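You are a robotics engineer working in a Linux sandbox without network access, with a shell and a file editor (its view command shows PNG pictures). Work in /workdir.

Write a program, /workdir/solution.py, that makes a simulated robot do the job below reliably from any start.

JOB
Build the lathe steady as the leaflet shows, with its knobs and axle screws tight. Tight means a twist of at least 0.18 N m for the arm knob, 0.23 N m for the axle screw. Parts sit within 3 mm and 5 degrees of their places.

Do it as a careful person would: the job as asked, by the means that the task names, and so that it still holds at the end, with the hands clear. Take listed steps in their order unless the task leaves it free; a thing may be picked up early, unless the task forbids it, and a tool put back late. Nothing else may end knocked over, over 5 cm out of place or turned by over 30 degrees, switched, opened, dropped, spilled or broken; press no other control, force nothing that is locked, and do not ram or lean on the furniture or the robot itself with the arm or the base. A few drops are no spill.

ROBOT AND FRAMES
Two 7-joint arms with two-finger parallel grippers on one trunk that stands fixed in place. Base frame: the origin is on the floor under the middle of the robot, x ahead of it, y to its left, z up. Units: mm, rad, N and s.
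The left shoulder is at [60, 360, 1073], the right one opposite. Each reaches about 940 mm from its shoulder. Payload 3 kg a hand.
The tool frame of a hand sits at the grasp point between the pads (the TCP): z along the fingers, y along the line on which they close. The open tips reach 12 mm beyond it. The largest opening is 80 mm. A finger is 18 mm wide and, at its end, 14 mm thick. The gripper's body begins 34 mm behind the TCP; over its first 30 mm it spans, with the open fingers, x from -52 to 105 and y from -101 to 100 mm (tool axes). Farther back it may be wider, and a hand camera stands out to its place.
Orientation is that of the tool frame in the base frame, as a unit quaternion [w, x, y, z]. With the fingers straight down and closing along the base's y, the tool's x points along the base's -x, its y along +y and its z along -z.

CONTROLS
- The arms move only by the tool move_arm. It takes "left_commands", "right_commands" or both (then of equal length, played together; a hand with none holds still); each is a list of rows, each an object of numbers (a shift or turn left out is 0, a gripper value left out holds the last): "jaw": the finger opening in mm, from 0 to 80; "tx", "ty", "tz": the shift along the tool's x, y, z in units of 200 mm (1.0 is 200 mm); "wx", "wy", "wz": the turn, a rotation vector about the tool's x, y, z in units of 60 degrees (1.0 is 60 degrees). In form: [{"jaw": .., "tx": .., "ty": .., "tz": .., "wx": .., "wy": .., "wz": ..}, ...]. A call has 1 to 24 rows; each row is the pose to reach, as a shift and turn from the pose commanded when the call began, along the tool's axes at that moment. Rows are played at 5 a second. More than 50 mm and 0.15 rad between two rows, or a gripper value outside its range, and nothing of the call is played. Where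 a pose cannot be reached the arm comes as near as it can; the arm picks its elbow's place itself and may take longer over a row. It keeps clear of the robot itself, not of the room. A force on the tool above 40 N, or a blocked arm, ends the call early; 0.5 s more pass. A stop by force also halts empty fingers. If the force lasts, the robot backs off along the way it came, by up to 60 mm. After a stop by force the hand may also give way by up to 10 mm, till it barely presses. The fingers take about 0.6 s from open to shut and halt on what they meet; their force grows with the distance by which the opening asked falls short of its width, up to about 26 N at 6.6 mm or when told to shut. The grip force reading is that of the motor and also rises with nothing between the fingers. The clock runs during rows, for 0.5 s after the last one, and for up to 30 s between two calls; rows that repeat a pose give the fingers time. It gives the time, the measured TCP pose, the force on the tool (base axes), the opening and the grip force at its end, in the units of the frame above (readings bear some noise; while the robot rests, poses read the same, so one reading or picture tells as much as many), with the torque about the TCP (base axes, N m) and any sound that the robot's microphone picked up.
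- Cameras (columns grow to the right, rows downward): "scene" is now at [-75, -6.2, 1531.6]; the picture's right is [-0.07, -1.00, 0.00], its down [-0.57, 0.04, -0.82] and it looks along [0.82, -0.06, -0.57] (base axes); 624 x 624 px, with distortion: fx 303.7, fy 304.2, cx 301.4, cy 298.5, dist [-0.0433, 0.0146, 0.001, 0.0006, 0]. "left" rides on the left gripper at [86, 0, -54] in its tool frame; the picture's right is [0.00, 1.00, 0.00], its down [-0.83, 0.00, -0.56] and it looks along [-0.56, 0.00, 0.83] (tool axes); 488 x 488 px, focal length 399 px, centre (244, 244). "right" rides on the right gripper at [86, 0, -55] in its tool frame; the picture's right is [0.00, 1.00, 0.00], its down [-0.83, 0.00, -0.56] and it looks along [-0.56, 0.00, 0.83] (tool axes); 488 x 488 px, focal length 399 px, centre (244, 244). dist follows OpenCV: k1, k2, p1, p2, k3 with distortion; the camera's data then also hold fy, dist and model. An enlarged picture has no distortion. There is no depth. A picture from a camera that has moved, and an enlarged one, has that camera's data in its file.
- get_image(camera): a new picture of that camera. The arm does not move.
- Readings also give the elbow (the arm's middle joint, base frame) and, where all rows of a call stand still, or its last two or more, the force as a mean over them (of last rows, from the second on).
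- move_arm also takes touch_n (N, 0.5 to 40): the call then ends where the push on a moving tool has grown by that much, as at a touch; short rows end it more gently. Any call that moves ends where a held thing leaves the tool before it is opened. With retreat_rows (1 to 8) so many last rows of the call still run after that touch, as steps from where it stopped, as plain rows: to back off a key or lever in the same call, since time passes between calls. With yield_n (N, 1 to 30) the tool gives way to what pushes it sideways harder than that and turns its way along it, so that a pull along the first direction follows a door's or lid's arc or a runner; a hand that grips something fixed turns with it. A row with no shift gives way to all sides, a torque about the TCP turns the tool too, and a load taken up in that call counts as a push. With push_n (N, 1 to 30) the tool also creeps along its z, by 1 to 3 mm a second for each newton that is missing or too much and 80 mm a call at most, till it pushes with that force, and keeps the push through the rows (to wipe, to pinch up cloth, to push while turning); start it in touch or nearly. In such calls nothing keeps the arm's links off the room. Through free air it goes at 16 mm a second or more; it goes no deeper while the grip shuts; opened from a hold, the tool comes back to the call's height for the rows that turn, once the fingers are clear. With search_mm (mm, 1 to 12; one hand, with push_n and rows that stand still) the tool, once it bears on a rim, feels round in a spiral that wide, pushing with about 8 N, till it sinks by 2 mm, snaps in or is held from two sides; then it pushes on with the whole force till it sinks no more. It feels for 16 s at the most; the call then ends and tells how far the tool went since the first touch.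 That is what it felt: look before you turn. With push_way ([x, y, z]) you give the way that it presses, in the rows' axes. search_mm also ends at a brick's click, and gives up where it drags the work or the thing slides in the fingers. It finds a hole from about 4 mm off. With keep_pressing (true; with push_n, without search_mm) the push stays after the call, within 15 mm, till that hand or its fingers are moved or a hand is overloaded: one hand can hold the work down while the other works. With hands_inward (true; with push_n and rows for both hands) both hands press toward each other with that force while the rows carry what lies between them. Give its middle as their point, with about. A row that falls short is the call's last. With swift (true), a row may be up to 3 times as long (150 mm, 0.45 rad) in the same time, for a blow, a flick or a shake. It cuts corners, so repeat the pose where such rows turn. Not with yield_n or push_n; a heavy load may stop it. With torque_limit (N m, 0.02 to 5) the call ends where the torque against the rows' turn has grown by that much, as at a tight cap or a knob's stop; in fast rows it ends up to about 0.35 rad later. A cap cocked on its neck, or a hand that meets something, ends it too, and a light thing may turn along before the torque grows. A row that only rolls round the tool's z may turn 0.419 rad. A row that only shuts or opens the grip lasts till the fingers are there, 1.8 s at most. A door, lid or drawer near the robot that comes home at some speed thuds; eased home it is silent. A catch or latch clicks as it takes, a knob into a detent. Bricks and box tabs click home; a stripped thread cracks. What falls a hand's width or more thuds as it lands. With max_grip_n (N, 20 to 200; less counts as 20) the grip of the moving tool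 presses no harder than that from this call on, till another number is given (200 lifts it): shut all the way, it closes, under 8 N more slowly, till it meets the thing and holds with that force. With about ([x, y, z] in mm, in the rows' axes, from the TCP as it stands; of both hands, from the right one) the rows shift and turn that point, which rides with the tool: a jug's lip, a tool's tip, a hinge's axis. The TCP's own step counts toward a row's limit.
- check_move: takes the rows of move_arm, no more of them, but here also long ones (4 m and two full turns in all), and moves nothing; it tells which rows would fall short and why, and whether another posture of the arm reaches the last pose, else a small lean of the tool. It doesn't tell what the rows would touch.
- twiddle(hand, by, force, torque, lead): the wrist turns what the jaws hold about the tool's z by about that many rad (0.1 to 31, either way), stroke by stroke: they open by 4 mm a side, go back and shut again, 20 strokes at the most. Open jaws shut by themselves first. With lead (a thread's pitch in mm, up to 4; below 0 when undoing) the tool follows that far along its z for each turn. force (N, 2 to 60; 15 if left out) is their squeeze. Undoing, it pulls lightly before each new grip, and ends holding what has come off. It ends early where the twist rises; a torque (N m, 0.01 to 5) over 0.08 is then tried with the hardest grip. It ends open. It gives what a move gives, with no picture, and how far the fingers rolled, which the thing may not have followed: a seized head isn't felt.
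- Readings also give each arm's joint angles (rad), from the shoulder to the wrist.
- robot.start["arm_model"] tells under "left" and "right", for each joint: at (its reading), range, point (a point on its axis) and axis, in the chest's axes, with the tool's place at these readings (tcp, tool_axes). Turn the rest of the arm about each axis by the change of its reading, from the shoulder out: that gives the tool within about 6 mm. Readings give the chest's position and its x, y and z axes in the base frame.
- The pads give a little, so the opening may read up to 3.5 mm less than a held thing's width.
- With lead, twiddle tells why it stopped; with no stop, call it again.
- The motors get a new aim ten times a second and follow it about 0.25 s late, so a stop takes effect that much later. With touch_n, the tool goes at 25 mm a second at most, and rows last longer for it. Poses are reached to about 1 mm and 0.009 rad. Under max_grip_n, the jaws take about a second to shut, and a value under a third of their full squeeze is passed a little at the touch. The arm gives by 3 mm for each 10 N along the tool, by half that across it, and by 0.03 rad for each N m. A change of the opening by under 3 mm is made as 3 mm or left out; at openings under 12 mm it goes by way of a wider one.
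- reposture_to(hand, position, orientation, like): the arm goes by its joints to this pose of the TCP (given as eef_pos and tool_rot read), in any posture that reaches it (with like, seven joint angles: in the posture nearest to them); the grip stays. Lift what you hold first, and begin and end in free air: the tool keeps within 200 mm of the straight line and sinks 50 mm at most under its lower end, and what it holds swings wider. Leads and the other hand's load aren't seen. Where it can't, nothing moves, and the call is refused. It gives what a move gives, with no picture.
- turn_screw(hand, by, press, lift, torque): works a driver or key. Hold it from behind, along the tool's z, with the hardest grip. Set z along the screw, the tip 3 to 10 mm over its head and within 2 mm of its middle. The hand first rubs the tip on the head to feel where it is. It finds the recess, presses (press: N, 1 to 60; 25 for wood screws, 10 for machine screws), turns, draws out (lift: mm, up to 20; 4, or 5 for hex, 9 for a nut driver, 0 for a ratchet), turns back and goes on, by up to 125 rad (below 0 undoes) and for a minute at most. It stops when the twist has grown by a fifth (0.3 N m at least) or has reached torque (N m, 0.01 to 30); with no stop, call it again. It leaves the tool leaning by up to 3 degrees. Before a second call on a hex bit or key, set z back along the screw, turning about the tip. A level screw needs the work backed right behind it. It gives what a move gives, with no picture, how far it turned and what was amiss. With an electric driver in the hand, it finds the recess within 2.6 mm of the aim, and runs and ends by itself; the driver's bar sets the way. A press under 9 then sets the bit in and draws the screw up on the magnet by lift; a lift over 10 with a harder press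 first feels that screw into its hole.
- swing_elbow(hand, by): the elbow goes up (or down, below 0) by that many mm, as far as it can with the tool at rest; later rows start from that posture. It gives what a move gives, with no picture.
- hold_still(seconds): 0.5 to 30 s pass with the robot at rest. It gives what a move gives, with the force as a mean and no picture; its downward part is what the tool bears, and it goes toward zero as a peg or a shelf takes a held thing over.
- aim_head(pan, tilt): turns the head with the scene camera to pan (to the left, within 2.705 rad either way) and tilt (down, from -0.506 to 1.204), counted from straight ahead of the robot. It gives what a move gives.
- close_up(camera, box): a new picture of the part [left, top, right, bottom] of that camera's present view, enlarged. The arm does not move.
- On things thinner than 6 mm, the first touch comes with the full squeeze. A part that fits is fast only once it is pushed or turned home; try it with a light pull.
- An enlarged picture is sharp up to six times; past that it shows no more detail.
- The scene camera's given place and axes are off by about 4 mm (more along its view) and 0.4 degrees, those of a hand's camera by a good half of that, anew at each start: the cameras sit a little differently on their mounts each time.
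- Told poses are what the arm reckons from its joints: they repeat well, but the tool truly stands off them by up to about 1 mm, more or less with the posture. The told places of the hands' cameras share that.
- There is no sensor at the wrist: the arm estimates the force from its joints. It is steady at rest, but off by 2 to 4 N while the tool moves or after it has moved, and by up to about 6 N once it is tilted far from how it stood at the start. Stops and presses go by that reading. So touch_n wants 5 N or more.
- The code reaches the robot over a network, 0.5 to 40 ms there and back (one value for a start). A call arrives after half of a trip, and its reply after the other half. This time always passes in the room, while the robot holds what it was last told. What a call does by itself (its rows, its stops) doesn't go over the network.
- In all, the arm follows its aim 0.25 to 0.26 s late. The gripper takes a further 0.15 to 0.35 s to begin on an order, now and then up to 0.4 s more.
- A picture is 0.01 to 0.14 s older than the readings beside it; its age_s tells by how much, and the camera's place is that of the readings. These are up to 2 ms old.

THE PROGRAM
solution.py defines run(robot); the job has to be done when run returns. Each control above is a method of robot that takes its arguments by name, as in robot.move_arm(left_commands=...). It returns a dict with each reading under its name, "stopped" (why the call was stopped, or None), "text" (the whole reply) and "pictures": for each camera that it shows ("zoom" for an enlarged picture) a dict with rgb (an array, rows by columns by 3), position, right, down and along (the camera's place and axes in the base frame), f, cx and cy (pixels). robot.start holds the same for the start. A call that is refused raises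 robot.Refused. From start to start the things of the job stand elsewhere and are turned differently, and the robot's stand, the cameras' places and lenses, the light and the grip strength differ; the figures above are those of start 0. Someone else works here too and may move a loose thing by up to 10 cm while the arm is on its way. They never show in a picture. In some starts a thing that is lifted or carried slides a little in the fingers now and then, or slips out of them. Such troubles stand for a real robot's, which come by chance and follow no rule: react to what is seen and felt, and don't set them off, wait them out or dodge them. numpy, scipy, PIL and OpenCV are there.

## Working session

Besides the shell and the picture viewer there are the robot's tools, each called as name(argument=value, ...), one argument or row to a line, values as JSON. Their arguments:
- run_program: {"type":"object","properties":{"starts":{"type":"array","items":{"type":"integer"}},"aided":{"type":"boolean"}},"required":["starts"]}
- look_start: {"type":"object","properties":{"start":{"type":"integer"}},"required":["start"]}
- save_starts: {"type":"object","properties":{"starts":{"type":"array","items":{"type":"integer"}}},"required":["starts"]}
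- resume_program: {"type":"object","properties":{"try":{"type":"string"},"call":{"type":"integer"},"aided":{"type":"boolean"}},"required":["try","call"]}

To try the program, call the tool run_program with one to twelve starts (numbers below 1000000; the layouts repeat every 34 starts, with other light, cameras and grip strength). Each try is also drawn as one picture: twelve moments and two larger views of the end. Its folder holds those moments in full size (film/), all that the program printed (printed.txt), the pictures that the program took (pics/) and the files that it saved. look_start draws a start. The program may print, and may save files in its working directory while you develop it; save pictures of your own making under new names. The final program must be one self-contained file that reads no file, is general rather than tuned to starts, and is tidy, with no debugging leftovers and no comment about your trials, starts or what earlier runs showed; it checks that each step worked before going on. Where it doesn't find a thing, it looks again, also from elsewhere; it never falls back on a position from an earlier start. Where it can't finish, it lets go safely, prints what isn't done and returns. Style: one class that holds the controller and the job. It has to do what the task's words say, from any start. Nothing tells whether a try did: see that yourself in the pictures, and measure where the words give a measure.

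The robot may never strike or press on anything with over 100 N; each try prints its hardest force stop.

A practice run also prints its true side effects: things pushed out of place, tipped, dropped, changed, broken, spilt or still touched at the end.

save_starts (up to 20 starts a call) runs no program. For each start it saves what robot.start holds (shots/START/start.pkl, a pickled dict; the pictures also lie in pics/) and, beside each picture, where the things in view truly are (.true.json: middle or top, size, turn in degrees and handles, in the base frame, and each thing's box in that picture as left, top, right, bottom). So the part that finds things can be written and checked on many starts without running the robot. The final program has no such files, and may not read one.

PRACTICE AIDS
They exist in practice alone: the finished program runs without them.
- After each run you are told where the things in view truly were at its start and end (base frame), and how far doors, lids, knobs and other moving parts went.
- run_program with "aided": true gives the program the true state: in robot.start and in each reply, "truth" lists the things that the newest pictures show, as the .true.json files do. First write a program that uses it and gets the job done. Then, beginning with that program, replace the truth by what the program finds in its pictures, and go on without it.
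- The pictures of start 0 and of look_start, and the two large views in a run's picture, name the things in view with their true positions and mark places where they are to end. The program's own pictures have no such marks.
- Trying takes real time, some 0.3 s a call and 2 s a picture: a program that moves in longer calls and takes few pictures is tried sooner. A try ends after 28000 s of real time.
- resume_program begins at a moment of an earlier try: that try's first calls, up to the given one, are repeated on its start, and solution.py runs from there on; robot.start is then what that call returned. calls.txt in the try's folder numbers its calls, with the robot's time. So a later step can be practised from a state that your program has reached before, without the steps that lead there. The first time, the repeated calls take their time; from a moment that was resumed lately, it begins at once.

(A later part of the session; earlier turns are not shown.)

```bash
cd /workdir
python3 - <<'E'
import re,collections,json,glob
L=collections.defaultdict(list); k=None
for l in open('/workdir/all_truth.txt'):
    if l.startswith('---'): k=int(l.split()[1]); continue
    m=re.match(r'\s+(.*) \[(.*?)\] yaw (\S+) tilt (\S+) \[(.*)\]',l)
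    if m:
        c=[int(float(x)) for x in m[2].split(',')]; L[m[1]].append((k,*c,int(float(m[3])),int(float(m[4]))))
for n,v in L.items():
    print(n,len(v),'x',min(t[1] for t in v),max(t[1] for t in v),'y',min(t[2] for t in v),max(t[2] for t in v)); print('   ',[t for t in v if t[5]>0 or n=='steady ring'])
E
cat shots/3/pics/000_left.true.json | head -c 1500
```

```text
arm knob 21 x 618 882 y 174 382
    [(11, 823, 312, 753, -12, 53)]
axle screw 20 x 584 855 y -568 -270
    [(0, 790, -481, 746, 155, 80), (1, 798, -371, 755, -63, 79), (2, 640, -384, 755, -70, 79), (3, 613, -504, 746, -142, 79), (4, 767, -568, 746, -75, 79), (5, 837, -270, 755, 15, 79), (6, 584, -381, 746, 178, 80), (7, 817, -466, 746, -62, 79), (8, 683, -450, 751, -53, 101), (9, 688, -439, 755, -19, 79), (10, 634, -466, 750, -115, 94), (11, 665, -435, 755, -60, 79), (12, 723, -436, 755, 28, 79), (13, 592, -388, 750, -157, 96), (14, 618, -377, 755, 109, 79), (15, 663, -433, 755, -167, 79), (16, 855, -459, 750, -107, 96), (17, 816, -455, 755, -125, 79), (18, 620, -283, 755, 178, 79), (19, 718, -300, 755, 15, 79)]
brass axle 59 x 571 857 y -584 -268
    [(1, 678, -304, 757, 0, 99), (3, 673, -479, 748, 0, 99), (4, 682, -573, 748, -163, 99), (6, 635, -479, 748, -179, 99), (8, 596, -325, 753, 92, 46), (10, 776, -478, 748, -177, 99), (14, 811, -476, 748, -5, 99), (14, 853, -482, 748, -25, 99), (15, 571, -362, 748, -62, 99), (15, 710, -484, 748, -153, 99)]
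clamp washer 60 x 590 919 y -94 338
    [(0, 592, 214, 750, 93, 30), (4, 590, 40, 749, 178, 26), (4, 592, -27, 750, -86, 29), (7, 592, 107, 750, -35, 29), (8, 591, -52, 750, -108, 26), (10, 914, 173, 751, 77, 38), (11, 595, -75, 751, 113, 38), (13, 595, 21, 751, 119, 39), (14, 597, 33, 752, -18, 47), (15, 592, -54, 750, 97, 28), (16, 592, 292, 750, 5, 27), (17, 593, -94, 750, 69, 29), (17, 595, 71, 751, 59, 38), (18, 919, 194, 749, 180, 26), (19, 596, 286, 751, -117, 44)]
slotted arm 60 x 601 830 y 104 397
    [(0, 629, 373, 752, 88, 6), (12, 830, 388, 751, 27, 7), (14, 626, 357, 754, 79, 8), (15, 601, 367, 753, 111, 7)]
steady foot 20 x 678 852 y 173 397
    []
steady ring 20 x 755 762 y -150 -50
    [(0, 755, -50, 772, -90, 0), (1, 755, -50, 772, -90, 0), (2, 755, -50, 772, -90, 0), (3, 755, -50, 772, -90, 0), (4, 755, -150, 772, -90, 0), (5, 762, -55, 772, -90, 0), (6, 755, -50, 772, -90, 0), (7, 755, -50, 772, -90, 0), (8, 755, -50, 772, -90, 0), (9, 755, -50, 772, -90, 0), (10, 755, -50, 772, -90, 0), (11, 755, -101, 772, -90, 0), (12, 755, -51, 772, -90, 0), (13, 755, -50, 772, -90, 0), (14, 755, -50, 772, -90, 0), (15, 755, -50, 772, -90, 0), (16, 755, -50, 772, -90, 0), (17, 755, -100, 772, -90, 0), (18, 755, -50, 772, -90, 0), (19, 755, -50, 772, -90, 0)]
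steady wheel 60 x 591 919 y -541 -269
    [(2, 788, -463, 754, -162, 20), (3, 591, -293, 755, 111, 23), (5, 599, -410, 755, -109, 26), (5, 786, -462, 756, 21, 27), (10, 593, -271, 755, -95, 27), (10, 827, -460, 755, 72, 23), (15, 797, -458, 755, 53, 25), (16, 645, -463, 754, -142, 20), (18, 813, -459, 755, 106, 25)]
{"time_s": 0.0, "things": [{"name": "steady ring", "centre": [755.0, -50.0, 772.0], "size": [275.0, 246.0, 46.0], "yaw": -90.0, "tilt": 0, "foot_top_z": [749.0, 795.0], "box": [0, 192, 232, 359]}, {"name": "steady foot", "centre": [815.0, 275.0, 764.0], "size": [120.0, 28.0, 30.0], "yaw": -90.0, "tilt": 0, "foot_top_z": [749.0, 779.0], "box": [326, 309, 428, 340]}, {"name": "slotted arm", "centre": [613.0, 333.0, 755.0], "size": [118.0, 28.0, 12.0], "yaw": 103.0, "tilt": 0, "foot_top_z": [749.0, 761.0], "box": [405, 160, 488, 205]}, {"name": "clamp washer", "centre": [606.0, 152.0, 753.0], "size": [26.0, 25.0, 9.0], "yaw": -148.0, "tilt": 0, "foot_top_z": [749.0, 758.0], "box": [278, 159, 304, 186]}, {"name": "brass axle", "centre": [803.0, -320.0, 764.0], "size": [18.0, 17.0, 30.0], "yaw": -52.0, "tilt": 0, "foot_top_z": [749.0, 779.0]}, {"name": "steady wheel", "centre": [591.0, -293.0, 755.0], "size": [38.0, 38.0, 18.0], "yaw": 111.0, "tilt": 23, "foot_top_z": [737.0, 773.0]}, {"name": "slotted arm", "centre": [695.0, 275.0, 755.0], "size": [118.0, 28.0, 12.0], "yaw": -90.0, "tilt": 0, "foot_top_z": [749.0, 761.0], "box": [339, 232, 449, 257]}, {"name": "clamp washer", "centre": [732.0, 125.0, 753.0], "size": [26.0, 25.0, 9.0], "yaw": -53.0, "tilt": 0, "foot_top_z": [749.0, 758.0], "box": [251, 258, 273, 279]}, {"name": "brass axle", "centre": [673.0, -479.0, 748.0], "size": [18.0, 17.0, 30.0], "yaw": 0.0, "tilt": 99, "foot_top_z": [737.0, 758.0]}, {"name":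 "steady wheel",
```

```bash
cd /workdir && ls && wc src/*.py xb.py kin.py dev.py
```

```text
all_truth.txt
base0.py
cam.py
cams0.pkl
dev.py
exp.py
kin.py
last.sh
lib0.py
meas.py
meas2.py
meas3.py
meas4.py
meas5.py
mk.sh
mont.py
pics
runs
shots
solution.py
src
start0
xb.py
  149   621  4842 src/a_geo.py
   71   336  3001 src/b_models.py
  173  1115  8859 src/c_fit.py
   83   306  6057 xb.py
   49   117  2076 kin.py
   20    68  1309 dev.py
  545  2563 26144 total
```

```bash
cd /workdir && cat src/a_geo.py src/b_models.py
```

```text
"""Builds the lathe steady shown on the leaflet with a two-armed robot.

Units are mm, rad, N and s. A pose is a 4 x 4 matrix; a part's own z axis
points up when the part is mounted, and its origin lies on its lowest face.
"""
from types import SimpleNamespace as Bag

import cv2
import numpy as np
from scipy.optimize import least_squares
from scipy.spatial.transform import Rotation

deg = np.radians
UP = np.array([0.0, 0.0, 1.0])
HANDS = ("left", "right")


# ---------------------------------------------------------------- poses

def unit(v):
    v = np.asarray(v, float)
    return v / (np.linalg.norm(v) + 1e-12)


def turn(vector):
    """Rotation matrix of a rotation vector."""
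    return cv2.Rodrigues(np.asarray(vector, float))[0]


def turn_vector(matrix):
    return Rotation.from_matrix(matrix).as_rotvec()


def heading(angle):
    return np.array([np.cos(angle), np.sin(angle), 0.0])


def bearing(v):
    return float(np.arctan2(v[1], v[0]))


def wrap(angle, period=2 * np.pi):
    return (angle + period / 2) % period - period / 2


def angle_between(a, b):
    return float(np.arccos(np.clip(unit(a) @ unit(b), -1, 1)))


def pose(position=(0, 0, 0), rotation=None):
    result = np.eye(4)
    result[:3, 3] = position
    if rotation is not None:
        result[:3, :3] = rotation
    return result


def level_pose(position, yaw=0.0):
    return pose(position, turn(UP * yaw))


def apply(frame, points):
    return np.asarray(points, float) @ frame[:3, :3].T + frame[:3, 3]


def inverse(frame):
    return pose(-frame[:3, :3].T @ frame[:3, 3], frame[:3, :3].T)


def shifted(frame, shift):
    return pose(frame[:3, 3] + shift, frame[:3, :3])


def turned(frame, vector, about):
    """The frame turned by a rotation vector about a point."""
    rotation = turn(vector)
    return pose(about + rotation @ (frame[:3, 3] - about), rotation @ frame[:3, :3])


def swing(a, b):
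    """Rotation vector of the shortest turn from direction a to direction b."""
    axis = np.cross(a, b)
    if np.linalg.norm(axis) < 1e-9:
        axis = np.cross(a, [0.6, 0.8, 0.1])
    return unit(axis) * angle_between(a, b)


def blend(a, b, share):
    """The pose that lies a share of the way from a to b."""
    spin = turn_vector(b[:3, :3] @ a[:3, :3].T)
    return pose(a[:3, 3] + share * (b[:3, 3] - a[:3, 3]), turn(spin * share) @ a[:3, :3])


def tool_pose(position, yaw, lean=0.0, toward=0.0):
    """Fingers down with the camera on the side of yaw + pi, then leaned so
    that the fingers point a little toward the bearing `toward`."""
    tip = turn(np.cross(heading(toward), UP) * lean)
    return pose(position, tip @ turn(UP * yaw) @ np.diag([-1.0, 1.0, -1.0]))


# ---------------------------------------------------------------- solids

def circle(radius, z, centre=(0, 0), corners=32):
    a = np.arange(corners) * 2 * np.pi / corners
    return np.c_[centre[0] + radius * np.cos(a), centre[1] + radius * np.sin(a), np.full(corners, float(z))]


def rectangle(length, width, z, centre=(0, 0)):
    signs = np.array([[1, 1], [-1, 1], [-1, -1], [1, -1]])
    return np.c_[signs * [length / 2, width / 2] + centre, np.full(4, float(z))]


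def cylinder(radius, low, high, centre=(0, 0), chamfer=0.0, corners=32):
    rings = [(radius - chamfer, low), (radius, low + chamfer), (radius, high - chamfer), (radius - chamfer, high)]
    cloud = np.vstack([circle(r, z, centre, corners) for r, z in rings[:None if chamfer else 0] or rings[1:3]])
    return Bag(round=True, frame=pose([*centre, (low + high) / 2]), cloud=cloud, bore=0.0,
               half=np.array([radius, radius, (high - low) / 2]))


def block(length, width, low, high, centre=(0, 0), yaw=0.0):
    frame = level_pose([*centre, (low + high) / 2], yaw)
    half = np.array([length, width, high - low]) / 2
    cloud = apply(frame, np.vstack([rectangle(length, width, z) for z in (-half[2], half[2])]))
    return Bag(round=False, frame=frame, cloud=cloud, half=half)


def placed(frame, solid):
    return Bag(**{**vars(solid), "frame": frame @ solid.frame, "cloud": apply(frame, solid.cloud)})


def distance(solid, points):
    """Signed distance of points from a solid."""
    local = (points - solid.frame[:3, 3]) @ solid.frame[:3, :3]
    if solid.round:
        radius = np.hypot(local[..., 0], local[..., 1])
        radial = radius - solid.half[0]
        if solid.bore:
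            radial = np.maximum(radial, solid.bore - radius)
        gaps = np.stack([radial, np.abs(local[..., 2]) - solid.half[2]], -1)
    else:
        gaps = np.abs(local) - solid.half
    return np.sqrt((np.maximum(gaps, 0) ** 2).sum(-1)) + np.minimum(gaps.max(-1), 0)


def layer(*solids, dark=False, marks=()):
    """Solids of one colour. Marks are the outlines of openings: (polygon, direction that it faces)."""
    return Bag(solids=solids, dark=dark, marks=marks)


# ---------------------------------------------------------------- the parts

RING_TOP, STUD_TOP, STUD_RADIUS, SLOT, HOLE = 18.0, 46.0, 104.0, 17.0, -45.0
STUDS = deg([0, 120, 240])


def hollow(solid, bore):
    return Bag(**{**vars(solid), "bore": bore})


def rounded(length, width, low, high, radius):
    cuts = np.array([[0, 1, 1], [1, 0, 1], [1, 1, 0], [0.42, 0.42, 0.42]]) * radius
    cloud = np.vstack([block(length - 2 * x, width - 2 * y, low + z, high - z).cloud for x, y, z in cuts])
    return Bag(**{**vars(block(length, width, low, high)), "cloud": cloud})


def cone(narrow, wide, low, high):
    return Bag(**{**vars(cylinder(wide, low, high)), "cloud": np.vstack([circle(narrow, low), circle(wide, high)])})


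def opening(radius, z, centre=(0, 0), facing=UP):
    return circle(radius, z, centre), facing


def model(*layers, height):
    return Bag(layers=layers, solids=[solid for part in layers for solid in part.solids],
               height=height, middle=UP * height / 2)


MODELS = {
    "ring": model(
        layer(hollow(cylinder(125, 0, RING_TOP), 66), block(60, 140, 0, RING_TOP, (-120, 0))),
        layer(*[block(44, 6.5, RING_TOP, RING_TOP + 3.6, (heading(a) * 96.6 + heading(a + np.pi / 2) * side)[:2], a)
                for a in STUDS for side in (-18, 18)], dark=True),
        layer(*[cylinder(3, RING_TOP, STUD_TOP, heading(a)[:2] * STUD_RADIUS, 0.8) for a in STUDS],
              *[cylinder(4, RING_TOP, RING_TOP + 16, (-134, y), 0.9) for y in (-40, 40)]),
        height=36),
    "foot": model(
        layer(block(120, 28, 0, 30), marks=[opening(4.3, z, (x, 0), UP * np.sign(z - 1))
                                            for x in (-40, 40) for z in (0, 30)]),
        height=30),
    "arm": model(
        layer(block(118, 28, 0, 12), marks=[opening(5.3, 12, (HOLE, 0)), (rectangle(23, 6.9, 12, (SLOT, 0)), UP)]),
        height=12),
    "washer": model(
        layer(cylinder(13, 0, 9, chamfer=0.5), marks=[opening(3.4, 8.6), opening(3.4, 0.4, facing=-UP)]),
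        height=9),
    "knob": model(
        layer(cylinder(7, 0, 9, chamfer=0.5)),
        layer(cylinder(12.7, 9, 22, chamfer=1),
              *[cylinder(4.4, 9, 22, heading(a)[:2] * 11.4, 1, 16) for a in deg(np.arange(0, 360, 60))], dark=True),
        height=22),
    "axle": model(
        layer(cylinder(5, 0, 6, chamfer=0.5), cylinder(9, 6, 11, chamfer=0.6), cylinder(6, 11, 30, chamfer=0.6),
              marks=[opening(3.1, 29.2)]),
        height=30),
    "wheel": model(
        layer(cylinder(19, 0.4, 17.6, chamfer=2, corners=28),
              marks=[opening(6.25, 17.5), opening(6.25, 0.5, facing=-UP)]),
        height=18),
    "screw": model(
        layer(cylinder(2.85, 0, 35.5, chamfer=0.9), cylinder(8.9, 35.5, 36.8), cylinder(4.8, 36.8, 42, chamfer=0.4),
              dark=True),
        height=42),
    "key": model(
        layer(cylinder(2.5, 0, 76), dark=True),
        layer(cone(4.1, 7.9, 76, 92), rounded(75.5, 19.8, 92, 114, 3)),
        height=114),
}
```

```bash
cd /workdir && cat src/c_fit.py xb.py kin.py dev.py
```

```text
# ---------------------------------------------------------------- pictures

def project(shot, points):
    local = (np.asarray(points, float) - shot.frame[:3, 3]) @ shot.frame[:3, :3]
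    return local[..., :2] / np.maximum(local[..., 2:], 1e-3) * shot.f + shot.centre


def unproject(shot, pixels, z):
    """Where the rays through pixels meet the level z."""
    flat = (np.asarray(pixels, float) - shot.centre) / shot.f
    rays = np.concatenate([flat, np.ones_like(flat[..., :1])], -1) @ shot.frame[:3, :3].T
    return shot.frame[:3, 3] + rays * (z - shot.frame[2, 3]) / np.minimum(rays[..., 2:], -1e-3)


def scale_at(shot, point):
    """Pixels per mm at a point."""
    return shot.f / max((point - shot.frame[:3, 3]) @ shot.frame[:3, 2], 1.0)


def sample(image, pixels):
    pixels = np.asarray(pixels, np.float32)
    return cv2.remap(image, pixels[..., 0], pixels[..., 1], cv2.INTER_LINEAR, borderMode=cv2.BORDER_REPLICATE)


def hull(pixels):
    """Indices of the convex hull, running so that (dy, -dx) points outward."""
    return cv2.convexHull(pixels.astype(np.float32), returnPoints=False)[:, 0]


def depth_inside(polygon, pixels):
    """How far pixels lie inside a convex polygon."""
    along = np.roll(polygon, -1, 0) - polygon
    outward = along[:, ::-1] * [1, -1] / (np.hypot(*along.T)[:, None] + 1e-9)
    return ((polygon * outward).sum(1) - pixels @ outward.T).min(1)


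def paint(mask, pixels, value=1):
    corners = cv2.convexHull(np.round(np.clip(pixels, -3e3, 3e3) * 16).astype(np.int32))
    cv2.fillConvexPoly(mask, corners, value, cv2.LINE_8, 4)


def trace(points, pixels, spacing):
    """Evenly spaced samples of a closed outline: points, pixels and outward normals."""
    along = np.roll(pixels, -1, 0) - pixels
    lengths = np.hypot(*along.T) + 1e-9
    ends = np.cumsum(lengths)
    steps = np.linspace(0, ends[-1], int(np.clip(ends[-1] / spacing, 8, 400)), endpoint=False) + 0.01
    edge = np.minimum(np.searchsorted(ends, steps), len(ends) - 1)
    share = (1 - (ends[edge] - steps) / lengths[edge])[:, None]
    spots = points[edge] + share * (np.roll(points, -1, 0) - points)[edge]
    return spots, pixels[edge] + share * along[edge], along[edge][:, ::-1] * [1, -1] / lengths[edge, None]


def outline(shot, layers, frame, cover=(), spacing=4.0):
    """The visible outline of a model: points (in its frame), normals (in the picture), dark inside or not."""
    eye = apply(inverse(frame), shot.frame[:3, 3])
    covers = [pixels[hull(pixels)] for pixels in (project(shot, solid.cloud) for solid in cover)]
    found = []
    for part in reversed(layers):
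        loops = [(solid.cloud, part.dark) for solid in part.solids]
        loops += [(points, True) for points, facing in part.marks if unit(eye - points[0]) @ facing > 0.25]
        shapes = []
        for points, _ in loops:
            pixels = project(shot, apply(frame, points))
            order = hull(pixels)
            shapes.append((points[order], pixels[order]))
        bodies = [pixels for _, pixels in shapes[:len(part.solids)]]
        for index, (points, corners) in enumerate(shapes):
            spots, pixels, normals = trace(points, corners, spacing)
            seen = np.ones(len(spots), bool)
            for other in covers:
                seen &= depth_inside(other, pixels) < -2.0
            if index < len(bodies):
                for other in bodies[:index] + bodies[index + 1:]:
                    seen &= depth_inside(other, pixels) < -0.3
            found.append(np.c_[spots, normals, np.full(len(spots), loops[index][1])][seen])
        covers += bodies
    found = np.vstack(found)
    pixels = project(shot, apply(frame, found[:, :3]))
    seen = ((pixels > 3) & (pixels < shot.size - 4)).all(1)
    found = found[seen]
    if len(found):
        found = found[sample(shot.free, pixels[seen][None])[0] > 0]
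    return found[:, :3], found[:, 3:5], found[:, 5] > 0


def edge_strength(step, dark):
    """Strength of colour steps (outside minus inside); around a dark thing only a rise counts."""
    return np.where(dark, np.maximum(step.mean(-1), 0), np.sqrt((step ** 2).mean(-1)))


def find_edges(shot, pixels, normals, dark, reach):
    """Offset along each normal, and strength, of the best edge within reach."""
    stride = max(0.5, reach / 8)
    width = max(2, int(round(0.8 / stride)))
    count = int(np.ceil(reach / stride)) + 1
    offsets = np.arange(-count - width, count + width + 1) * stride
    line = pixels[:, None] + offsets[:, None] * normals[:, None]
    across = normals[:, None, ::-1] * [1, -1] * max(1.0, stride)
    profile = sum(sample(shot.image, line + k * across) for k in (-1, 0, 1)) / 3
    profile = cv2.blur(profile, (3, 1))
    strength = edge_strength(profile[:, 2 * width:] - profile[:, :-2 * width], dark[:, None])
    offsets = offsets[width:-width]
    before, here, after = strength[:, :-2], strength[:, 1:-1], strength[:, 2:]
    merit = np.sqrt(here) * ((here >= before) & (here > after)) * np.exp(-0.7 * (offsets[1:-1] / reach) ** 2)
    rows, best = np.arange(len(pixels)), merit.argmax(1)
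    a, b, c = before[rows, best], here[rows, best], after[rows, best]
    fine = np.clip(0.5 * (a - c) / np.minimum(a - 2 * b + c, -1e-6), -0.5, 0.5)
    return offsets[best + 1] + fine * stride, b * (merit[rows, best] > 0)


def best_shift(shot, pixels, normals, dark, reach):
    """The shift in the picture, within reach, that lays an outline best on edges."""
    stride = max(1.0, reach / 9)
    grid = np.arange(-9, 10) * stride
    shifts = np.stack(np.meshgrid(grid, grid), -1).reshape(-1, 2)
    shifts = shifts[np.hypot(*shifts.T) <= reach + 0.01]
    few = slice(None, None, max(1, len(pixels) // 150))
    spots, span = pixels[few] + shifts[:, None], normals[few] * max(1.5, stride)
    strength = edge_strength(sample(shot.image, spots + span) - sample(shot.image, spots - span), dark[few])
    merit = (strength / (strength + 20)).mean(1) * (1 - 0.1 * (np.hypot(*shifts.T) / reach) ** 2)
    return shifts[merit.argmax()]


def fit(shots, layers, frame, doubt, reach=3.0, cover=(), middle=(0, 0, 0)):
    """Lays a model on the edges of pictures, starting from a pose.

    doubt holds the standard deviations of that pose (shifts along and turns
    about the base axes), reach how far (mm) the outline may have to move.
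    """
    start, doubt = frame, np.maximum(np.asarray(doubt, float), 1e-5)
    prior = np.diag(doubt ** -2.0)
    result = Bag(pose=frame, match=0.0, pairs=[], seen=0)
    for stage, share in enumerate((1.0, 0.45, 0.45, 0.25, 0.15, 0.1, 0.0, 0.0)):
        centre = apply(frame, middle)
        rows, misses, weights, widths, hits, result.pairs = [], [], [], [], [], []
        for shot in shots:
            scale = scale_at(shot, centre)
            points, normals, dark = outline(shot, layers, frame, cover, max(3.0, 0.8 * scale))
            if len(points) < 8:
                continue
            world = apply(frame, points)
            pixels = project(shot, world)
            span = max(2.0, 0.35 * scale, share * reach * scale)
            if stage == 0:
                offsets = normals @ best_shift(shot, pixels, normals, dark, span)
                strength = np.full(len(points), 30.0)
            else:
                offsets, strength = find_edges(shot, pixels, normals, dark, span)
            depth = (world - shot.frame[:3, 3]) @ shot.frame[:3, 2]
            slope = np.c_[normals * shot.f, -((pixels - shot.centre) * normals).sum(1)] / depth[:, None]
            slope = slope @ shot.frame[:3, :3].T
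            noise = max(0.5, 0.12 * scale, 0.3 * span if stage else 0) * np.sqrt(max(1, len(points) / 40))
            sure = strength ** 2 / (strength ** 2 + 10 ** 2)
            rows.append(np.c_[slope, np.cross(world - centre, slope) * (stage > 0)] / noise)
            misses.append(offsets / noise)
            weights.append(sure)
            widths.append(np.full(len(points), (0.4 if stage else 9) * span / noise))
            hits.append(sure * (np.abs(offsets) < max(1.2, 0.3 * scale)))
            result.pairs.append((shot, points, pixels + offsets[:, None] * normals, normals, sure))
        if not rows:
            return Bag(pose=start, match=0.0, pairs=[], seen=0)
        rows, misses, weights, widths, hits = map(np.concatenate, (rows, misses, weights, widths, hits))
        gone = np.r_[centre - apply(start, middle), turn_vector(frame[:3, :3] @ start[:3, :3].T)]
        step = np.zeros(6)
        for _ in range(4):
            weight = weights / (1 + ((misses - rows @ step) / widths) ** 2) ** 2
            step = np.linalg.solve(rows.T @ (rows * weight[:, None]) + prior, rows.T @ (weight * misses) - prior @ gone)
        frame = shifted(turned(frame, step[3:], centre), step[:3])
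        result.pose, result.match, result.seen = frame, float(hits.mean()), len(hits)
    return result


LOG=open('log.txt','w')
np.set_printoptions(precision=2,suppress=True,linewidth=200)
def log(*a): print(*a,file=LOG,flush=True)
CAMS={'left': np.array([-1.51, -0.08, -1.71,  1.97, -0.72,  6.74]), 'right': np.array([-1.35, -3.6 ,  2.42, -6.03,  1.82,  1.2 ])}
def desc(F):
    return 'p%s ax%s yaw%.1f'%(F[:3,3],F[:3,2].round(3),np.degrees(bearing(F[:3,0])))
class X:
    def __init__(s,robot): s.robot=robot; s.r=robot.start; s.n=0; s.cover=[]
    def call(s,name,**k):
        r=getattr(s.robot,name)(**k); s.n+=1
        if 'left_eef_pos' in r: s.r=r
        s.last=r
        return r
    def tool(s,h):
        w,x,y,z=s.r[h+'_tool_rot']; return pose(s.r[h+'_eef_pos'],Rotation.from_quat([x,y,z,w]).as_matrix())
    def show(s,h,tag=''):
        r=s.r; log(s.n,tag,'t',r['t'],desc(s.tool(h)),'F',r[h+'_wrist_force'],'T',r[h+'_ft_torque'],'w',r[h+'_gripper_width'],r[h+'_grasp_force'],r['stopped'] or '',[l for l in r['text'].split('\n') if not l.startswith(('stops so','stopped in','t:','left_','right_','chest','head')) and 'joints allow' not in l and 'truth' not in l] or '')
    def rows(s,h,T,jaw=None,step=45,hold=0):
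        A=s.tool(h); D=inverse(A)@T; w=turn_vector(D[:3,:3]); dp=D[:3,3]
        n=int(max(1,np.ceil(np.linalg.norm(dp)/step),np.ceil(np.linalg.norm(w)/0.14)))
        rows=[]
        for i in list(range(1,n+1))+[n]*hold:
            row=dict(zip(('tx','ty','tz','wx','wy','wz'),map(float,np.r_[dp/200,w/(np.pi/3)]*i/n)))
            if jaw is not None: row['jaw']=float(jaw)
            rows.append(row)
        return rows
    def move(s,h,T=None,jaw=None,step=45,hold=0,d=None,**k):
        if T is None: T=s.tool(h)
        if d is not None: T=shifted(T,np.array(d,float))
        while True:
            rows=s.rows(h,T,jaw,step,hold); r=s.call('move_arm',**{h+'_commands':rows[:24]},**k)
            if len(rows)<=24 or r['stopped']: return r
    def exact(s,h,T,tol=0.3):
        up=s.tool(h)[:3,3]-T[:3,3]
        for i in (0.5,0):
            s.move(h,T,d=unit(up)*min(np.linalg.norm(up),10)*i); D=inverse(s.tool(h))@T
        log('  exact',i,D[:3,3],np.degrees(turn_vector(D[:3,:3])))
    def jaw(s,h,j,**k): return s.call('move_arm',**{h+'_commands':[{'jaw':float(j)}]*2},**k)
    def shot(s,h,box=None):
        r=s.call('close_up',camera=h,box=box) if box else s.call('get_image',camera=h)
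        p=r['pictures']['zoom' if box else h]; rgb=np.asarray(p['rgb']); U,_,V=np.linalg.svd(np.c_[p['right'],p['down'],p['along']]); c=CAMS[h]
        t=Bag(frame=pose(p['position'],U@V)@pose(c[:3],turn(c[3:]/1000)),f=p['f'],centre=np.array([p['cx'],p['cy']])-0.5,image=rgb.astype(np.float32),size=np.array(rgb.shape[1::-1]),free=np.ones(rgb.shape[:2],np.uint8))
        w=s.r[h+'_gripper_width']/2; T=s.tool(h)
        for sg in (1,-1): paint(t.free,project(t,apply(T,block(20,16,-34,13,(0,sg*(w+7))).cloud)),0)
        return t
    def fit(s,shot,kind,F,doubt,reach=3,cover=(),save=True):
        m=MODELS[kind]; r=fit([shot],m.layers,F,doubt,reach,cover,m.middle); log('  fit',kind,desc(r.pose),'match %.2f'%r.match,r.seen)
        im=shot.image.astype(np.uint8); P,_,_=outline(shot,m.layers,r.pose,cover,3)
        for u in project(shot,apply(r.pose,P)): im[int(u[1]+.5),int(u[0]+.5)]=(255,0,255)
        cv2.imwrite('f%03d_%s.png'%(s.n,kind),im[...,::-1])
        return r.pose
    def pick(s,h,kind,F,yaw,zg,opening,off=(0,0),grip=None,lift=60):
        """look, then vertical grasp; zg = TCP height in part frame"""
        T=tool_pose(apply(F,[*off,zg]),yaw)
        s.move(h,shifted(s.tool(h),UP*max(0,880-s.tool(h)[2,3])))
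        s.move(h,shifted(T,UP*(880-T[2,3])),jaw=opening); s.move(h,T,d=[0,0,60]); sh=s.shot(h)
        F=s.fit(sh,kind,F,[4,4,0.7,0,0,.1 if kind in('arm','foot','knob') else 0],6)
        if kind in('arm','foot'): yaw=yaw+wrap(bearing(F[:3,0])-yaw,np.pi)
        if kind=='knob': yaw=yaw+wrap(bearing(F[:3,0])-yaw,np.pi/3)
        T=tool_pose(apply(F,[*off,zg]),yaw); s.move(h,T,d=[0,0,10]); s.exact(h,T,0.5); s.jaw(h,0,**(grip or {})); s.show(h,'grip')
        G=inverse(s.tool(h))@F; G[1,3]=0; s.move(h,d=[0,0,lift]); log('  predicted',desc(G))
        G=inverse(s.tool(h))@s.fit(s.shot(h),kind,s.tool(h)@G,[1,1,1,.03,.03,.03],2); log('  in hand  ',desc(G)); return G
    def put(s,h,kind,G,seat,z0,touch=8,over=3):
        T=s.ring@seat@inverse(G); s.move(h,shifted(s.tool(h),UP*(890-s.tool(h)[2,3]))); s.move(h,shifted(T,UP*(890-T[2,3]))); s.move(h,T,d=[0,0,z0+25])
        s.ring=s.fit(s.shot(h),'ring',s.ring,[3,3,1,0,0,.03],4,[placed(s.tool(h)@G,b) for b in MODELS[kind].solids]+s.cover)
        T=s.ring@seat@inverse(G); s.move(h,T,d=[0,0,z0+12]); s.exact(h,shifted(T,UP*(z0+2))); s.show(h,'above'); s.shot(h)
        s.move(h,T,d=[0,0,-over],step=3,touch_n=touch); s.show(h,'down'); log('  short by',s.tool(h)[:3,3]-T[:3,3]); s.shot(h); return T
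    def around(s,h,G,seat,yaw):
        """seat turned about its z so that the tool has this yaw"""
        T=s.ring@seat@inverse(G); return seat@level_pose([0,0,0],wrap(yaw-bearing(-T[:3,0])))
    def path(s,h,Ts,jaw=None,**k):
        while Ts:
            A=inverse(s.tool(h)); rows=[]
            for T in Ts[:24]:
                D=A@T; rows.append(dict(zip(('tx','ty','tz','wx','wy','wz'),map(float,np.r_[D[:3,3]/200,turn_vector(D[:3,:3])/(np.pi/3)]))))
            s.call('move_arm',**{h+'_commands':rows},**k); Ts=Ts[24:]
    def glide(s,h,p,yaw0,yaw1,lean0=(0,0),lean1=(0,0),**k):
        p0=s.tool(h)[:3,3]; p=np.array(p,float); l0=heading(deg(lean0[1]))*deg(lean0[0]); l1=heading(deg(lean1[1]))*deg(lean1[0])
        n=int(np.ceil(max(np.linalg.norm(p-p0)/45,(abs(deg(yaw1-yaw0))+np.linalg.norm(l1-l0))/0.135)))
        s.path(h,[tool_pose(p0+(p-p0)*t,deg(yaw0+(yaw1-yaw0)*t),np.linalg.norm(l0+(l1-l0)*t),bearing(l0+(l1-l0)*t)) for t in np.arange(1,n+1)/n],**k)
    def zoom(s,h,P,half):
        c=apply(inverse(s.tool(h)),P)-[86,0,-54]; u=244+399*np.array([c[1],-.8274*c[0]-.5616*c[2]])/(-.5616*c[0]+.8274*c[2]); u=np.clip(u,half,488-half)
        return s.shot(h,[int(u[0]-half),int(u[1]-half),int(u[0]+half),int(u[1]+half)])
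import numpy as np, pickle
from scipy.spatial.transform import Rotation as Rot
S=pickle.load(open('/workdir/shots/0/start.pkl','rb'))
CH=np.array([0,0,1072.9])
def rot(a,t):
    K=np.array([[0,-a[2],a[1]],[a[2],0,-a[0]],[-a[1],a[0],0]]); return np.eye(3)+np.sin(t)*K+(1-np.cos(t))*K@K
class Arm:
    def __init__(s,m):
        s.at=np.array(m['at']); s.rng=np.array(m['range']); s.pt=np.array(m['point'])+CH; s.ax=np.array(m['axis']); s.ax/=np.linalg.norm(s.ax,axis=1)[:,None]
        s.tcp=np.array(m['tcp'])+CH; s.R=np.array(m['tool_axes']).T
    def fk(s,q):
        R=np.eye(3); t=np.zeros(3); P=[];A=[]
        for i in range(7):
            P.append(R@s.pt[i]+t); A.append(R@s.ax[i])
            Ri=rot(s.ax[i],q[i]-s.at[i]); t=t+R@(s.pt[i]-Ri@s.pt[i]); R=R@Ri
        return R@s.tcp+t,R@s.R,np.array(P),np.array(A)
    def ik(s,p,R,q0,n=80):
        q=np.array(q0,float)
        for _ in range(n):
            x,Rx,P,A=s.fk(q)
            e=np.r_[(p-x)/300,Rot.from_matrix(R@Rx.T).as_rotvec()]
            if np.abs(e).max()<1e-3: return q,True
            J=np.vstack([np.cross(A,x-P).T/300,A.T])
            dq=J.T@np.linalg.solve(J@J.T+1e-3*np.eye(6),e)
            dq*=min(1,0.4/np.abs(dq).max())
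            q=np.clip(q+dq,s.rng[:,0]+0.03,s.rng[:,1]-0.03)
        return q,False
ARM={h:Arm(S['arm_model'][h]) for h in ('left','right')}
DOWN=np.diag([-1.,1,-1])
def ori(yaw=0,pitch=0):
    return Rot.from_euler('z',yaw,degrees=True).as_matrix()@Rot.from_euler('y',pitch,degrees=True).as_matrix()@DOWN
if __name__=='__main__':
    for h in ARM:
        a=ARM[h]
        print(h,a.fk(np.zeros(7))[:3])
    for h in ARM:
      a=ARM[h]
      for z in (760,900,1000):
        print(h,'z',z,'max x for y')
        out=[]
        for y in range(-600,601,100):
            best=0
            q=a.at.copy()
            for x in range(500,1000,10):
                ang=np.degrees(np.arctan2(y-(360 if h=='left' else -360),x-60))
                q2,ok=a.ik(np.array([x,y,z]),ori(ang),q)
                if ok: best=x;q=q2
            out.append((y,best))
        print(out)
import json, glob, sys, os
from PIL import Image
for f in sorted(glob.glob('/workdir/src/[a-e]_*.py')): exec(compile(open(f).read(),f,'exec'))
def load(f,fingers=True):
    p=json.load(open(f[:-4]+'.json')); rgb=np.array(Image.open(f).convert('RGB'))
    A=np.c_[p['right'],p['down'],p['along']]; U,_,V=np.linalg.svd(A)
    s=Bag(frame=pose(p['position'],U@V),f=p['f'],centre=np.array([p['cx'],p['cy']])-0.5,image=rgb.astype(np.float32),size=np.array(rgb.shape[1::-1]),free=np.ones(rgb.shape[:2],np.uint8),rgb=rgb,name=f)
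    if fingers and 'zoom' not in f: s.free[345:,:112]=0; s.free[345:,385:]=0
    return s
def draw(shot,layers,frame,im=None,k=1,col=(255,0,255),cover=()):
    if im is None: im=cv2.resize(np.ascontiguousarray(shot.image.astype(np.uint8)),None,fx=k,fy=k,interpolation=cv2.INTER_CUBIC)
    P,N,D=outline(shot,layers,frame,cover,spacing=3)
    for u in project(shot,apply(frame,P)):
        x,y=np.round((u+0.5)*k-0.5).astype(int); im[y:y+1+(k>1),x:x+1+(k>1)]=col
    return im
def sheet(ims,cols,out='/workdir/pics/m.png'):
    h=max(i.shape[0] for i in ims); w=max(i.shape[1] for i in ims); rows=-(-len(ims)//cols)
    M=np.zeros((rows*h,cols*w,3),np.uint8)
    for k,i in enumerate(ims): M[k//cols*h:k//cols*h+i.shape[0],k%cols*w:k%cols*w+i.shape[1]]=i
    Image.fromarray(M).save(out)
```

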